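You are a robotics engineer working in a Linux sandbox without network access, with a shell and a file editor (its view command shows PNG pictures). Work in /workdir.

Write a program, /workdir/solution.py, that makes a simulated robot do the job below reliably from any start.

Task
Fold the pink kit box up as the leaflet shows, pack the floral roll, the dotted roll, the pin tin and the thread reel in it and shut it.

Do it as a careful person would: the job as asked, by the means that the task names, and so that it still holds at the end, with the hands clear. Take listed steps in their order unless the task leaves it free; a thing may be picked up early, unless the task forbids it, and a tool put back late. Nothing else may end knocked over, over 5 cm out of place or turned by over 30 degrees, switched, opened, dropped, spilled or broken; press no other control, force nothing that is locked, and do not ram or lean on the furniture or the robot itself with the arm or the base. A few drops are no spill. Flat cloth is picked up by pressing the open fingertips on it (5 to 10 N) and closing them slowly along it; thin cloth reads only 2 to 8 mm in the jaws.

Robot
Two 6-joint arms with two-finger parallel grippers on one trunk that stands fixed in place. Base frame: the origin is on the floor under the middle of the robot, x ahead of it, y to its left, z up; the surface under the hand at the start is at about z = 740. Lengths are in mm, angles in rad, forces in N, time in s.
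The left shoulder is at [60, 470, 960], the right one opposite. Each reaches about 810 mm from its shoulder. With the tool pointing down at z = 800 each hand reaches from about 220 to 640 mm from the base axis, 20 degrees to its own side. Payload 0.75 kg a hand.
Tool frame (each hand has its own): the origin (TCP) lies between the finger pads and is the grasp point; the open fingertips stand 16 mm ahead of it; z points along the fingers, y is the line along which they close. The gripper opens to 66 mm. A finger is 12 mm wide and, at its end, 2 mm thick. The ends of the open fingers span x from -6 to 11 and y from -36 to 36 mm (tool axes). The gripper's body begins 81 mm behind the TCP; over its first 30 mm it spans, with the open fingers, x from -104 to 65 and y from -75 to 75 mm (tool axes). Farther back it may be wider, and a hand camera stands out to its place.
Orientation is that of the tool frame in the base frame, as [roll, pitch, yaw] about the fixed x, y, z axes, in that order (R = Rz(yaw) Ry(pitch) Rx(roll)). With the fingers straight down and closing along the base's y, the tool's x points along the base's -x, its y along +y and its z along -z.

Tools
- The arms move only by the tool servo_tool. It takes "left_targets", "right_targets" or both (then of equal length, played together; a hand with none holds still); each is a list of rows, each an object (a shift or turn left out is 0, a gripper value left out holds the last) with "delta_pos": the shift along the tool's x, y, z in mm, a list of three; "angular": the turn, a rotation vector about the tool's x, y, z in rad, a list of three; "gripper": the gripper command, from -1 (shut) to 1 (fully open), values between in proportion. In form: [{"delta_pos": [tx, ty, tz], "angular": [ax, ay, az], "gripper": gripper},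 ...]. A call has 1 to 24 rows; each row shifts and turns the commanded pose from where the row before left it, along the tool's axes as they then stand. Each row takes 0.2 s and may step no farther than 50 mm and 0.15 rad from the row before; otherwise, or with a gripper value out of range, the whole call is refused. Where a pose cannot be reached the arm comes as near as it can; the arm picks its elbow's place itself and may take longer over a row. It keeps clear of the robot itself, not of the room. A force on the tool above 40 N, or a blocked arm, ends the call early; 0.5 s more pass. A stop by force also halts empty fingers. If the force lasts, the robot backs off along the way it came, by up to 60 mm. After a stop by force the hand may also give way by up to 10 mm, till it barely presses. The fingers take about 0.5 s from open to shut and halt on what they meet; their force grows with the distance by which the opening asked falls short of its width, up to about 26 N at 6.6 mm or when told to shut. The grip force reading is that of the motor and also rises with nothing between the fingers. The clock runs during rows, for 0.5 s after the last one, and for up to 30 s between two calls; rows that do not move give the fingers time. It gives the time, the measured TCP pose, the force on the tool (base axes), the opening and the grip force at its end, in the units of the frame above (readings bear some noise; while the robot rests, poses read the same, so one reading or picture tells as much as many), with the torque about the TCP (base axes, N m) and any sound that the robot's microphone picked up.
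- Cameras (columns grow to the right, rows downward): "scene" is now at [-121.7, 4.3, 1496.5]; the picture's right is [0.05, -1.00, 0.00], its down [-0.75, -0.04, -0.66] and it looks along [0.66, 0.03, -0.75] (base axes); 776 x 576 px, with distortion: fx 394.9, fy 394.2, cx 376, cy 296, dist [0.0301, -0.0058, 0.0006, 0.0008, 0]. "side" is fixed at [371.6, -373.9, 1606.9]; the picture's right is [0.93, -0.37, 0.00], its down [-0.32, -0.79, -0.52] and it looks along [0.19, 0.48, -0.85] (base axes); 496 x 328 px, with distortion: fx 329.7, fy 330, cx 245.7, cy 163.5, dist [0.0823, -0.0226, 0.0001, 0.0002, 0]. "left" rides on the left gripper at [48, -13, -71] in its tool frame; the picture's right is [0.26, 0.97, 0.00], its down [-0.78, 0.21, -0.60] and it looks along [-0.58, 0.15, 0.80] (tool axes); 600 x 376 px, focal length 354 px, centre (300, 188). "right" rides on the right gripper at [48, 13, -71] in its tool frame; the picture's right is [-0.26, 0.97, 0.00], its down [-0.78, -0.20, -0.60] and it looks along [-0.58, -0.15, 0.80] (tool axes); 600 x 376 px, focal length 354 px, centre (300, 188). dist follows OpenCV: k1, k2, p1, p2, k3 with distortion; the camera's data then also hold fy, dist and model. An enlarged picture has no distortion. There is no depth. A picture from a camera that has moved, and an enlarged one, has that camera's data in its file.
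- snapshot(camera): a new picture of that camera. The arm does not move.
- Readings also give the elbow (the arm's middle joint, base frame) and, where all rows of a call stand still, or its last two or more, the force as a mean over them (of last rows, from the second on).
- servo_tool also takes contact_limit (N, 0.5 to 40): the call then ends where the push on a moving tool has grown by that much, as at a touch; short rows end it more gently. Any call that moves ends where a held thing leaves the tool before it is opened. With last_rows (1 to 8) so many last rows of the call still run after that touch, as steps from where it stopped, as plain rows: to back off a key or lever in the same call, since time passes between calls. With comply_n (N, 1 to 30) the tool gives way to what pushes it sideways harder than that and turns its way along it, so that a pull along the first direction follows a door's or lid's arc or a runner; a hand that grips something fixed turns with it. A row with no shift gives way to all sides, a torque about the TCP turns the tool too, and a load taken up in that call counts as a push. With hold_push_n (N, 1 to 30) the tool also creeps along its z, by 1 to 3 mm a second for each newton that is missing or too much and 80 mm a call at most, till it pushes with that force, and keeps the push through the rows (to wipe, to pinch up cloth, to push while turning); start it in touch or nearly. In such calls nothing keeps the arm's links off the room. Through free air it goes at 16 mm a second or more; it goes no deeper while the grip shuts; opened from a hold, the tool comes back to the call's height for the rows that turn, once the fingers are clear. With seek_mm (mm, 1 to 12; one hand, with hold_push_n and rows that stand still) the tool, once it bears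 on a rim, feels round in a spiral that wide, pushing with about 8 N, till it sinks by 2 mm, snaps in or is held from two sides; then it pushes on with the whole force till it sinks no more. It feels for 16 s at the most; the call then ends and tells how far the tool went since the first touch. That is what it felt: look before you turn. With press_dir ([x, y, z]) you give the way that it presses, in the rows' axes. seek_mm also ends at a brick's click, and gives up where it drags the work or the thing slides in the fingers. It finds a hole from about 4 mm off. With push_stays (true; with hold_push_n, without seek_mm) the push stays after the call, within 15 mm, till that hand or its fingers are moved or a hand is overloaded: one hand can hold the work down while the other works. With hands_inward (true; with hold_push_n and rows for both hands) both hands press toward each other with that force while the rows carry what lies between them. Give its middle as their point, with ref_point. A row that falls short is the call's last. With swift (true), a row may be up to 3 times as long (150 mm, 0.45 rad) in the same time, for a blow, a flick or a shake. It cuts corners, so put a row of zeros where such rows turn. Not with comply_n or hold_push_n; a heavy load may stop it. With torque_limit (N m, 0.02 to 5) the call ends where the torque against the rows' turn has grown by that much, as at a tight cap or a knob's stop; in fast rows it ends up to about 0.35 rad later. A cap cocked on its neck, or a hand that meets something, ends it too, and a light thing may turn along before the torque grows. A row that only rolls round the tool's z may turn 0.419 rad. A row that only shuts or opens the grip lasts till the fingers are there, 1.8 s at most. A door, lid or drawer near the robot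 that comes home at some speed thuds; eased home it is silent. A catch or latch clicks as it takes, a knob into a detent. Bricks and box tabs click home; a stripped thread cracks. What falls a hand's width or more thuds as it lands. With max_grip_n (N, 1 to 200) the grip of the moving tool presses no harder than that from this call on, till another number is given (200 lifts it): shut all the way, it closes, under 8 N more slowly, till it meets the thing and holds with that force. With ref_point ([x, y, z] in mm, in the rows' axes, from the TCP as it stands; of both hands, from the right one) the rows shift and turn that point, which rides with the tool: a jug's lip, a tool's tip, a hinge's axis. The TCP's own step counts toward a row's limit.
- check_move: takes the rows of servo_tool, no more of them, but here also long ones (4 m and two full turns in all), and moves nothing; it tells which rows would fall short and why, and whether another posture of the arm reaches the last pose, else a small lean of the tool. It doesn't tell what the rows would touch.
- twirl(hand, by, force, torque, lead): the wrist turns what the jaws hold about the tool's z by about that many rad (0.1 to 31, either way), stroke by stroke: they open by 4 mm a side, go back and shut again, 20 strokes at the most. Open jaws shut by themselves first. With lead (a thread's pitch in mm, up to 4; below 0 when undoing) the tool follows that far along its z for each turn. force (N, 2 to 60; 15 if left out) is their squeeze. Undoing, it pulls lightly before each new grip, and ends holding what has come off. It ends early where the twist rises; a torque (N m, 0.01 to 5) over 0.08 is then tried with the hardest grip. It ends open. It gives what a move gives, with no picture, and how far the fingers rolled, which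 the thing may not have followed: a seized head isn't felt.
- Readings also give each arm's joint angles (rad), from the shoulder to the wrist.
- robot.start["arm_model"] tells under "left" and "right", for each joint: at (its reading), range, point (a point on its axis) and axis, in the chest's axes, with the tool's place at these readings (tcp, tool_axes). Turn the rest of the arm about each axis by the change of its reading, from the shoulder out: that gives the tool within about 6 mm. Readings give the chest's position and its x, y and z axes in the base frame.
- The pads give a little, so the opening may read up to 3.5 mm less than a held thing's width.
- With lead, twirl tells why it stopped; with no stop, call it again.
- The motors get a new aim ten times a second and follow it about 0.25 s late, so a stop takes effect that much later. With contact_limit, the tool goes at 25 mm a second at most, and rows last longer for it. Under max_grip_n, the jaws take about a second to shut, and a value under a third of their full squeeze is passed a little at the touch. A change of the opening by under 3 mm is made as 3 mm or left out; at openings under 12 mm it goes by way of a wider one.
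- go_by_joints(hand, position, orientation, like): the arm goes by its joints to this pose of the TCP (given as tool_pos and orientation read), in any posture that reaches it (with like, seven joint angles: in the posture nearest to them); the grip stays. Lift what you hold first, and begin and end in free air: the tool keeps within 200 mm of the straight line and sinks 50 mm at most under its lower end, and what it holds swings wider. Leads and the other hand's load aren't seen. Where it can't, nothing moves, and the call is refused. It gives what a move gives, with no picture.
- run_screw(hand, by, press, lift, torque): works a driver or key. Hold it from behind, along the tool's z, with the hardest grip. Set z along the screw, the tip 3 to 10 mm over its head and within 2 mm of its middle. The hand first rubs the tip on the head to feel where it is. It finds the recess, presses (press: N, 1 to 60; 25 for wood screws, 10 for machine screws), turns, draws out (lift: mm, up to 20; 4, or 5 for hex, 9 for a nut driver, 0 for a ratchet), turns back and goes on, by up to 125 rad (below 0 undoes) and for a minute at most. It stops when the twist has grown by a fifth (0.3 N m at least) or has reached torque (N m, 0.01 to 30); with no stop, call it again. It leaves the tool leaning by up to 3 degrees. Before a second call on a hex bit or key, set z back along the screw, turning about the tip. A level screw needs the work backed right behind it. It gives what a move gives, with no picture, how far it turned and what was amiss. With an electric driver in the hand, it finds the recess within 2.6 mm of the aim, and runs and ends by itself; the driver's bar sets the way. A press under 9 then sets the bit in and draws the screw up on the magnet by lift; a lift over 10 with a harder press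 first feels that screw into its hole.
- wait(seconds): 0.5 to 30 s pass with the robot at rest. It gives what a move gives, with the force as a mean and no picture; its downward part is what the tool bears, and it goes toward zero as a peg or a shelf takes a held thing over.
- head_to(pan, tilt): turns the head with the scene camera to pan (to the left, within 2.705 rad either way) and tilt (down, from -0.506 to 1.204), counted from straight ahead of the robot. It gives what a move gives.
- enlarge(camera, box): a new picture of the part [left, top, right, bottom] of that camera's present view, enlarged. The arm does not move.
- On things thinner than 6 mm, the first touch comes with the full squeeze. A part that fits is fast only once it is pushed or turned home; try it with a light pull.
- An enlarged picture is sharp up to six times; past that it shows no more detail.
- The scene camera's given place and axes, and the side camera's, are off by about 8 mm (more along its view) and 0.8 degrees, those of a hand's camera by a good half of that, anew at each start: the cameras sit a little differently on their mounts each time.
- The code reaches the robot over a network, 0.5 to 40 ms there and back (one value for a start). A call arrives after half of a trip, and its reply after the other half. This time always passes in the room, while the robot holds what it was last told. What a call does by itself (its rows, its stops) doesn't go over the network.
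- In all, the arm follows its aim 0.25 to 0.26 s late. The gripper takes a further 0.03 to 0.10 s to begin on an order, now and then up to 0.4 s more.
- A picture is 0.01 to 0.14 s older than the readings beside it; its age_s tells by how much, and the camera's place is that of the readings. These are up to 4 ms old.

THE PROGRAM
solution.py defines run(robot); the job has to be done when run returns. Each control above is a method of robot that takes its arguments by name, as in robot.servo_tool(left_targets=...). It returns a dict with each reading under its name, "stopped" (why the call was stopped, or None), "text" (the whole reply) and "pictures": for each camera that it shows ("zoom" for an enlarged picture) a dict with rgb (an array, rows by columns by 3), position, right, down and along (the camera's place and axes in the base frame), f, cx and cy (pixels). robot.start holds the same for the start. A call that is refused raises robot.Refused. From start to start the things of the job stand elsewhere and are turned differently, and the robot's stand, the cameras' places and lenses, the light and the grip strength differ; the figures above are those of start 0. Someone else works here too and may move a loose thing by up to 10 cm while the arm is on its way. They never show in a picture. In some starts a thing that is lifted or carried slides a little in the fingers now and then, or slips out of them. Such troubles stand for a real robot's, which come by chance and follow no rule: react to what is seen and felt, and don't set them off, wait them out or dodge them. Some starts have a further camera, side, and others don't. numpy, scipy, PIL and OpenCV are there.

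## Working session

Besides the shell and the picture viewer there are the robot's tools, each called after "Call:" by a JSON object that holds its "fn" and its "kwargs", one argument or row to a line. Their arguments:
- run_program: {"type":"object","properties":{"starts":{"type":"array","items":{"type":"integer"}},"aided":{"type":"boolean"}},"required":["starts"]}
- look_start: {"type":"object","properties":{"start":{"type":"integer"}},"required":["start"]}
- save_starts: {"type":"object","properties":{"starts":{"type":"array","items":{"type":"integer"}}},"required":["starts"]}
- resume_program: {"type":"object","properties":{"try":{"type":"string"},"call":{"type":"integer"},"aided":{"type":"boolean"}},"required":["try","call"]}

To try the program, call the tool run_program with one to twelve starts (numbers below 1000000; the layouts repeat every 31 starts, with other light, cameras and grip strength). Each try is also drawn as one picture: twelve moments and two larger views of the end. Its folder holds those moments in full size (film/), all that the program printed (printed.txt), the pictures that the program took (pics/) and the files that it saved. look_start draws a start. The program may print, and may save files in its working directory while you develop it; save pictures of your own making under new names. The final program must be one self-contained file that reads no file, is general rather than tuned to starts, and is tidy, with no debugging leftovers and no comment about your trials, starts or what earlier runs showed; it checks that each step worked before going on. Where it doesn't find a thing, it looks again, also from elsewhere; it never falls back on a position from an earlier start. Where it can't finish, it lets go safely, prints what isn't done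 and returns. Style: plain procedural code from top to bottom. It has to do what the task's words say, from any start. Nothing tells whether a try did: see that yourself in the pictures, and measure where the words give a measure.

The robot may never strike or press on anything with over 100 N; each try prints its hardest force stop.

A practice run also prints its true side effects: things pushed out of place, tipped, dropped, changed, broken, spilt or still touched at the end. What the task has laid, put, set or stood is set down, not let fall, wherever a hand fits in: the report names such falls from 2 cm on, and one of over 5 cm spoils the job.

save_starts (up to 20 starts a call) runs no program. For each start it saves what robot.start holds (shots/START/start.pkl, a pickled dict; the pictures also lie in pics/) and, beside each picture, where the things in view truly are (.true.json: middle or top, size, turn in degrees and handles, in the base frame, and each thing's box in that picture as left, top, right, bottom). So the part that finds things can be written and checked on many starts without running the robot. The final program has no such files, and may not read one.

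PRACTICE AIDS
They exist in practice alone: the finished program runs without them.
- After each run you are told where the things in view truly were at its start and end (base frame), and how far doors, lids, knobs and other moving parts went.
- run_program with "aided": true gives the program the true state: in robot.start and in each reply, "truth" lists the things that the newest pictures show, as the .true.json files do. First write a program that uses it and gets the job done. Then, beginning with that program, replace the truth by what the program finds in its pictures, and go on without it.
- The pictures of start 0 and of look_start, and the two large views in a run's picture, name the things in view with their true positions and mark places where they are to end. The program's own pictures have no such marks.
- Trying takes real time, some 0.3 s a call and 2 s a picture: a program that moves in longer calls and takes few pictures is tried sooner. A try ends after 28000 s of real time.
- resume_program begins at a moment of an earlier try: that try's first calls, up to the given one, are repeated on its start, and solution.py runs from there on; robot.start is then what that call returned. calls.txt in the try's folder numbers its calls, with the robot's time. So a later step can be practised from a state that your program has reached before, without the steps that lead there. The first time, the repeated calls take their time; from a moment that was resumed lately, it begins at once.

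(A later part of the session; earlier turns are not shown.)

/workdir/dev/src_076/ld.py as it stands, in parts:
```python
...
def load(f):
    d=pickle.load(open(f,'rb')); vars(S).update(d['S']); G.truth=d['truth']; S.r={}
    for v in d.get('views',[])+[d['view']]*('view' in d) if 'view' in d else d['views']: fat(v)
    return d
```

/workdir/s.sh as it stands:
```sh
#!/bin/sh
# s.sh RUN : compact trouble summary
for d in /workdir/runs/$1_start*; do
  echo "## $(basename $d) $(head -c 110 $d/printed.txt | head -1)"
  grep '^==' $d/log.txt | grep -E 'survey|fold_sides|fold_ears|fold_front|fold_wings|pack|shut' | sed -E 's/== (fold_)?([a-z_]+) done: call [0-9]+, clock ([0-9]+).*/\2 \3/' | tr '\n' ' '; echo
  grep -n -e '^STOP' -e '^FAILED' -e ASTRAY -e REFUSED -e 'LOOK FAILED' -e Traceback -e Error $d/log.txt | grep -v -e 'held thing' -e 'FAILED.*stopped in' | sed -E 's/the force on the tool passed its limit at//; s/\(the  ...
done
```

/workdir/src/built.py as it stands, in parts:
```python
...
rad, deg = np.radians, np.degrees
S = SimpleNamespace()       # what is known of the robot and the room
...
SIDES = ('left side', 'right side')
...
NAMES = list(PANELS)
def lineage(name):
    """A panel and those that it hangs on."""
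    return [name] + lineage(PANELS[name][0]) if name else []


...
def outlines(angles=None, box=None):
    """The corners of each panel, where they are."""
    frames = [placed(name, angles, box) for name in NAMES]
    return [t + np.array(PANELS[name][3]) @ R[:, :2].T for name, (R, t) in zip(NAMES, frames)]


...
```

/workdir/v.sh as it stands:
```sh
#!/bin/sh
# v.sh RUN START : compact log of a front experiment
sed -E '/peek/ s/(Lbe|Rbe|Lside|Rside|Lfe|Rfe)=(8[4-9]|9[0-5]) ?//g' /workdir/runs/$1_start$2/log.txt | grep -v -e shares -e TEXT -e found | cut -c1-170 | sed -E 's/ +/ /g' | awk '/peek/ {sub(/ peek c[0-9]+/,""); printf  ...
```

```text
truly, at the start (base frame, mm): pink kit box middle [303.0, 237.0, 741.0], turned -108.0 degrees; floral roll middle [481.0, -52.0, 754.0], turned 36.0 degrees; pink kit box inside top [304.0, 237.0, 743.0], turned -108.0 degrees; dotted roll middle [438.0, -201.0, 754.0], turned -54.0 degrees; pin tin middle [324.0, -162.0, 750.0], turned -62.0 degrees; thread reel middle [301.0, -93.0, 757.0], turned -173.0 degrees; pink kit box right side middle [263.0, 120.0, 741.0], turned to 0.0 degrees (shut 90.0, open 0.0); pink kit box right back ear middle [357.0, 88.0, 741.0], turned to 0.0 degrees (shut 90.0, open 0.0); pink kit box right front ear middle [167.0, 152.0, 741.0], turned to -0.0 degrees (shut 90.0, open 0.0); pink kit box right lid wing middle [453.0, 67.0, 741.0], turned to 0.0 degrees (shut 90.0, open 0.0); pink kit box back wall middle [397.0, 206.0, 741.0], turned to -0.0 degrees (shut 90.0, open 0.0); pink kit box front wall middle [209.0, 269.0, 741.0], turned to -0.0 degrees (shut 90.0, open 0.0); pink kit box wall top middle [184.0, 277.0, 741.0], turned to -0.0 degrees (shut 90.0, open 0.0); pink kit box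 inner wall middle [160.0, 285.0, 741.0], turned to -0.0 degrees (shut 90.0, open 0.0); pink kit box lid middle [486.0, 176.0, 741.0], turned to 0.0 degrees (shut 90.0, open 0.0); pink kit box left side middle [342.0, 355.0, 741.0], turned to 0.0 degrees (shut 90.0, open 0.0)
truly, at the end (base frame, mm): pink kit box middle [307.0, 223.0, 745.0], turned -112.0 degrees; floral roll middle [442.0, -318.0, 754.0], turned -2.0 degrees; pink kit box inside top [308.0, 223.0, 747.0], turned -112.0 degrees; dotted roll middle [497.0, -202.0, 754.0], turned 1.0 degrees; pin tin middle [318.0, -191.0, 750.0], turned 1.0 degrees; thread reel middle [377.0, -218.0, 757.0], turned -143.0 degrees; pink kit box left front ear middle [250.0, 356.0, 763.0], turned to -0.5 degrees (shut 90.0, open 0.0); pink kit box left side middle [344.0, 318.0, 768.0], turned to 89.3 degrees (shut 90.0, open 0.0); pink kit box left back ear middle [435.0, 282.0, 773.0], turned to -1.0 degrees (shut 90.0, open 0.0); pink kit box front wall middle [215.0, 260.0, 741.0], turned to 2.9 degrees (shut 90.0, open 0.0); pink kit box wall top middle [191.0, 270.0, 741.0], turned to 1.3 degrees (shut 90.0, open 0.0); pink kit box inner wall middle [167.0, 280.0, 742.0], turned to -0.0 degrees (shut 90.0, open 0.0); pink kit box back wall middle [399.0, 186.0, 750.0], turned to -2.2 degrees (shut 90.0, open 0.0); pink kit box left lid wing middle [531.0, 256.0, 750.0], turned to 0.0 degrees (shut 90.0, open 0.0); pink kit box right front ear middle [172.0, 164.0, 762.0], turned to -3.4 degrees (shut 90.0, open 0.0); pink kit box right side middle [267.0, 127.0, 768.0], turned to 83.3 degrees (shut 90.0, open 0.0)
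truly, parts that move: pink kit box right side turns from 90 (shut) to 0 (open) degrees: 0 at the start, 0 to 84.6 on the way, 83.3 at the end; pink kit box right back ear turns from 90 (shut) to 0 (open) degrees: 0 at the start, 0 to 0 on the way, 0 at the end; pink kit box right front ear turns from 90 (shut) to 0 (open) degrees: -0 at the start, -22.4 to -0 on the way, -3.4 at the end; pink kit box right lid wing turns from 90 (shut) to 0 (open) degrees: 0 at the start, 0 to 0.3 on the way, 0.3 at the end; pink kit box back wall turns from 90 (shut) to 0 (open) degrees: -0 at the start, -2.2 to 0.1 on the way, -2.2 at the end; pink kit box front wall turns from 90 (shut) to 0 (open) degrees: -0 at the start, -0 to 2.9 on the way, 2.9 at the end; pink kit box wall top turns from 90 (shut) to 0 (open) degrees: -0 at the start, -0 to 1.3 on the way, 1.3 at the end; pink kit box inner wall turns from 90 (shut) to 0 (open) degrees: -0 at the start, -0 to -0 on the way, -0 at the end
Gave up, as the box could not be brought to where both hands reach it. Not done: raising the sides, turning the ears in, folding the front wall, folding the lid's wings and flap, packing the things, shutting the lid.

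start 70: the program ran to its end; ended at 1150 s after 591 calls; force stops 0; side effects: none; picture: runs/077_start70/film.png
truly, at the start (base frame, mm): pink kit box middle [320.0, 414.0, 741.0], turned 18.0 degrees; floral roll middle [435.0, 94.0, 754.0], turned 66.0 degrees; pink kit box inside top [320.0, 415.0, 743.0], turned 18.0 degrees; dotted roll middle [485.0, -51.0, 754.0], turned -147.0 degrees; pin tin middle [325.0, -6.0, 750.0], turned -87.0 degrees; thread reel middle [321.0, 75.0, 757.0], turned 166.0 degrees; pink kit box right side middle [439.0, 451.0, 741.0], turned to 0.0 degrees (shut 90.0, open 0.0); pink kit box right front ear middle [469.0, 354.0, 741.0], turned to -0.0 degrees (shut 90.0, open 0.0); pink kit box front wall middle [350.0, 319.0, 741.0], turned to -0.0 degrees (shut 90.0, open 0.0); pink kit box wall top middle [358.0, 294.0, 741.0], turned to -0.0 degrees (shut 90.0, open 0.0); pink kit box right back ear middle [409.0, 545.0, 741.0], turned to 0.0 degrees (shut 90.0, open 0.0); pink kit box back wall middle [290.0, 508.0, 741.0], turned to -0.0 degrees (shut 90.0, open 0.0); pink kit box inner wall middle [366.0, 270.0, 741.0], turned to 0.0 degrees (shut 90.0, open 0.0); pink kit box left side middle [202.0, 376.0, 741.0], turned to 0.0 degrees (shut 90.0, open 0.0); pink kit box left front ear middle [233.0, 279.0, 741.0], turned to -0.0 degrees (shut 90.0, open 0.0); pink kit box right lid wing middle [370.0, 635.0, 741.0], turned to 0.0 degrees (shut 90.0, open 0.0)
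truly, at the end (base frame, mm): pink kit box middle [389.0, 63.0, 742.0], turned -2.0 degrees; floral roll middle [450.0, 70.0, 757.0], turned -2.0 degrees; pink kit box inside top [389.0, 65.0, 743.0], turned -2.0 degrees; dotted roll middle [331.0, 70.0, 757.0], turned 178.0 degrees; pin tin middle [388.0, 49.0, 753.0], turned -1.0 degrees; thread reel middle [395.0, 108.0, 760.0], turned 162.0 degrees; pink kit box left back ear middle [316.0, 140.0, 764.0], turned to 89.4 degrees (shut 90.0, open 0.0); pink kit box back wall middle [392.0, 141.0, 764.0], turned to 87.4 degrees (shut 90.0, open 0.0); pink kit box wall top middle [386.0, -10.0, 786.0], turned to 94.9 degrees (shut 90.0, open 0.0); pink kit box left front ear middle [313.0, -7.0, 764.0], turned to 89.6 degrees (shut 90.0, open 0.0); pink kit box front wall middle [386.0, -14.0, 764.0], turned to 89.4 degrees (shut 90.0, open 0.0); pink kit box inner wall middle [386.0, -7.0, 764.0], turned to 84.2 degrees (shut 90.0, open 0.0); pink kit box lid flap middle [386.0, -2.0, 762.0], turned to 84.4 degrees (shut 90.0, open 0.0); pink kit box right back ear middle [468.0, 133.0, 763.0], turned to 89.4 degrees (shut 90.0, open 0.0); pink kit box right front ear middle [458.0, -13.0, 763.0], turned to 89.6 degrees (shut 90.0, open 0.0); pink kit box left lid wing middle [296.0, 72.0, 766.0], turned to 101.3 degrees (shut 90.0, open 0.0)
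truly, parts that move: pink kit box right side turns from 90 (shut) to 0 (open) degrees: 0 at the start, 0 to 136.8 on the way, 91.3 at the end; pink kit box right front ear turns from 90 (shut) to 0 (open) degrees: -0 at the start, -4.9 to 141.6 on the way, 89.6 at the end; pink kit box front wall turns from 90 (shut) to 0 (open) degrees: -0 at the start, -0.1 to 90.7 on the way, 89.4 at the end; pink kit box wall top turns from 90 (shut) to 0 (open) degrees: -0 at the start, -0 to 95 on the way, 94.9 at the end; pink kit box right back ear turns from 90 (shut) to 0 (open) degrees: 0 at the start, -4.9 to 152.5 on the way, 89.4 at the end; pink kit box back wall turns from 90 (shut) to 0 (open) degrees: -0 at the start, -0.2 to 90.6 on the way, 87.4 at the end; pink kit box inner wall turns from 90 (shut) to 0 (open) degrees: 0 at the start, 0 to 111.1 on the way, 84.2 at the end; pink kit box left side turns from 90 (shut) to 0 (open) degrees: 0 at the start, 0 to 139.3 on the way, 89.8 at the end
The box is folded, packed and shut.

start 77: the program ran to its end; ended at 1164 s after 611 calls; force stops 0; side effects: none; picture: runs/077_start77/film.png
truly, at the start (base frame, mm): pink kit box middle [334.0, 178.0, 741.0], turned 23.0 degrees; floral roll middle [436.0, -90.0, 754.0], turned 105.0 degrees; pink kit box inside top [334.0, 180.0, 743.0], turned 23.0 degrees; dotted roll middle [411.0, -193.0, 754.0], turned -160.0 degrees; pin tin middle [274.0, -190.0, 750.0], turned -102.0 degrees; thread reel middle [286.0, -54.0, 757.0], turned -148.0 degrees; pink kit box front wall middle [373.0, 87.0, 741.0], turned to -0.0 degrees (shut 90.0, open 0.0); pink kit box wall top middle [383.0, 63.0, 741.0], turned to -0.0 degrees (shut 90.0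, open 0.0); pink kit box inner wall middle [393.0, 39.0, 741.0], turned to 0.0 degrees (shut 90.0, open 0.0); pink kit box left front ear middle [259.0, 36.0, 741.0], turned to -0.0 degrees (shut 90.0, open 0.0); pink kit box left side middle [220.0, 130.0, 741.0], turned to 0.0 degrees (shut 90.0, open 0.0); pink kit box right front ear middle [488.0, 132.0, 741.0], turned to -0.0 degrees (shut 90.0, open 0.0); pink kit box right side middle [449.0, 226.0, 741.0], turned to 0.0 degrees (shut 90.0, open 0.0); pink kit box back wall middle [296.0, 270.0, 741.0], turned to -0.0 degrees (shut 90.0, open 0.0); pink kit box left back ear middle [182.0, 221.0, 741.0], turned to 0.0 degrees (shut 90.0, open 0.0); pink kit box right back ear middle [410.0, 317.0, 741.0], turned to 0.0 degrees (shut 90.0, open 0.0)
truly, at the end (base frame, mm): pink kit box middle [400.0, 49.0, 741.0], turned 2.0 degrees; floral roll middle [457.0, 58.0, 757.0], turned -178.0 degrees; pink kit box inside top [400.0, 51.0, 743.0], turned 2.0 degrees; dotted roll middle [341.0, 51.0, 757.0], turned 1.0 degrees; pin tin middle [401.0, 33.0, 753.0], turned 1.0 degrees; thread reel middle [402.0, 93.0, 760.0], turned 3.0 degrees; pink kit box left front ear middle [330.0, -27.0, 764.0], turned to 89.6 degrees (shut 90.0, open 0.0); pink kit box wall top middle [403.0, -24.0, 786.0], turned to 94.9 degrees (shut 90.0, open 0.0); pink kit box left back ear middle [321.0, 120.0, 764.0], turned to 89.4 degrees (shut 90.0, open 0.0); pink kit box front wall middle [403.0, -27.0, 764.0], turned to 89.4 degrees (shut 90.0, open 0.0); pink kit box back wall middle [397.0, 127.0, 764.0], turned to 87.4 degrees (shut 90.0, open 0.0); pink kit box inner wall middle [403.0, -20.0, 764.0], turned to 84.2 degrees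 (shut 90.0, open 0.0); pink kit box lid flap middle [403.0, -16.0, 762.0], turned to 84.4 degrees (shut 90.0, open 0.0); pink kit box right back ear middle [473.0, 126.0, 764.0], turned to 89.4 degrees (shut 90.0, open 0.0); pink kit box right front ear middle [476.0, -21.0, 764.0], turned to 89.6 degrees (shut 90.0, open 0.0); pink kit box left side middle [299.0, 46.0, 764.0], turned to 89.8 degrees (shut 90.0, open 0.0)
truly, parts that move: pink kit box front wall turns from 90 (shut) to 0 (open) degrees: -0 at the start, -0.1 to 91.3 on the way, 89.4 at the end; pink kit box wall top turns from 90 (shut) to 0 (open) degrees: -0 at the start, -0 to 94.9 on the way, 94.9 at the end; pink kit box inner wall turns from 90 (shut) to 0 (open) degrees: 0 at the start, 0 to 111.7 on the way, 84.2 at the end; pink kit box left front ear turns from 90 (shut) to 0 (open) degrees: -0 at the start, -8.9 to 145.3 on the way, 89.6 at the end; pink kit box left side turns from 90 (shut) to 0 (open) degrees: 0 at the start, 0 to 138.7 on the way, 89.8 at the end; pink kit box right front ear turns from 90 (shut) to 0 (open) degrees: -0 at the start, -10.1 to 146.1 on the way, 89.6 at the end; pink kit box right side turns from 90 (shut) to 0 (open) degrees: 0 at the start, 0 to 139.3 on the way, 90.5 at the end; pink kit box back wall turns from 90 (shut) to 0 (open) degrees: -0 at the start, -0.5 to 90.6 on the way, 87.4 at the end
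The box is folded, packed and shut.

start 98: the program ran to its end; ended at 1067 s after 545 calls; force stops 0; side effects: none; picture: runs/077_start98/film.png
truly, at the start (base frame, mm): pink kit box middle [313.0, 300.0, 741.0], turned -81.0 degrees; floral roll middle [422.0, 34.0, 754.0], turned 33.0 degrees; pink kit box inside top [314.0, 300.0, 743.0], turned -81.0 degrees; dotted roll middle [392.0, -101.0, 754.0], turned 8.0 degrees; pin tin middle [288.0, -53.0, 750.0], turned -113.0 degrees; thread reel middle [277.0, 33.0, 757.0], turned -157.0 degrees; pink kit box right front ear middle [232.0, 161.0, 741.0], turned to -0.0 degrees (shut 90.0, open 0.0); pink kit box back wall middle [411.0, 316.0, 741.0], turned to -0.0 degrees (shut 90.0, open 0.0); pink kit box right side middle [333.0, 177.0, 741.0], turned to 0.0 degrees (shut 90.0, open 0.0); pink kit box lid middle [503.0, 331.0, 741.0], turned to 0.0 degrees (shut 90.0, open 0.0); pink kit box left back ear middle [390.0, 438.0, 741.0], turned to 0.0 degrees (shut 90.0, open 0.0); pink kit box right back ear middle [430.0, 193.0, 741.0], turned to 0.0 degrees (shut 90.0, open 0.0); pink kit box left lid wing middle [488.0, 444.0, 741.0], turned to 0.0 degrees (shut 90.0, open 0.0); pink kit box right lid wing middle [525.0, 219.0, 741.0], turned to 0.0 degrees (shut 90.0, open 0.0); pink kit box left side middle [293.0, 422.0, 741.0], turned to 0.0 degrees (shut 90.0, open 0.0); pink kit box lid flap middle [592.0, 345.0, 741.0], turned to 0.0 degrees (shut 90.0, open 0.0)
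truly, at the end (base frame, mm): pink kit box middle [378.0, 55.0, 741.0], turned 2.0 degrees; floral roll middle [435.0, 64.0, 757.0], turned 2.0 degrees; pink kit box inside top [378.0, 57.0, 743.0], turned 2.0 degrees; dotted roll middle [319.0, 56.0, 757.0], turned 2.0 degrees; pin tin middle [378.0, 37.0, 753.0], turned 2.0 degrees; thread reel middle [377.0, 101.0, 760.0], turned -125.0 degrees; pink kit box wall top middle [380.0, -18.0, 786.0], turned to 94.2 degrees (shut 90.0, open 0.0); pink kit box left front ear middle [307.0, -20.0, 764.0], turned to 89.6 degrees (shut 90.0, open 0.0); pink kit box left back ear middle [299.0, 126.0, 764.0], turned to 89.5 degrees (shut 90.0, open 0.0); pink kit box back wall middle [375.0, 133.0, 764.0], turned to 87.5 degrees (shut 90.0, open 0.0); pink kit box front wall middle [380.0, -22.0, 764.0], turned to 89.4 degrees (shut 90.0, open 0.0); pink kit box inner wall middle [380.0, -14.0, 764.0], turned to 84.9 degrees (shut 90.0, open 0.0); pink kit box lid flap middle [380.0, -10.0, 762.0], turned to 84.4 degrees (shut 90.0, open 0.0); pink kit box right back ear middle [451.0, 130.0, 763.0], turned to 90.7 degrees (shut 90.0, open 0.0); pink kit box right front ear middle [452.0, -16.0, 763.0], turned to 89.6 degrees (shut 90.0, open 0.0); pink kit box lid middle [377.0, 62.0, 783.0], turned to 95.2 degrees (shut 90.0, open 0.0)
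truly, parts that move: pink kit box right front ear turns from 90 (shut) to 0 (open) degrees: -0 at the start, -11.4 to 158.7 on the way, 89.6 at the end; pink kit box back wall turns from 90 (shut) to 0 (open) degrees: -0 at the start, -0.6 to 90.7 on the way, 87.5 at the end; pink kit box right side turns from 90 (shut) to 0 (open) degrees: 0 at the start, 0 to 139.9 on the way, 91 at the end; pink kit box lid turns from 90 (shut) to 0 (open) degrees: 0 at the start, -0.1 to 95.2 on the way, 95.2 at the end; pink kit box left back ear turns from 90 (shut) to 0 (open) degrees: 0 at the start, -0.4 to 156.7 on the way, 89.5 at the end; pink kit box right back ear turns from 90 (shut) to 0 (open) degrees: 0 at the start, -11.4 to 166.3 on the way, 90.7 at the end; pink kit box left lid wing turns from 90 (shut) to 0 (open) degrees: 0 at the start, 0 to 172 on the way, 102.5 at the end; pink kit box right lid wing turns from 90 (shut) to 0 (open) degrees: 0 at the start, 0 to 159.5 on the way, 95.3 at the end
The box is folded, packed and shut.
```

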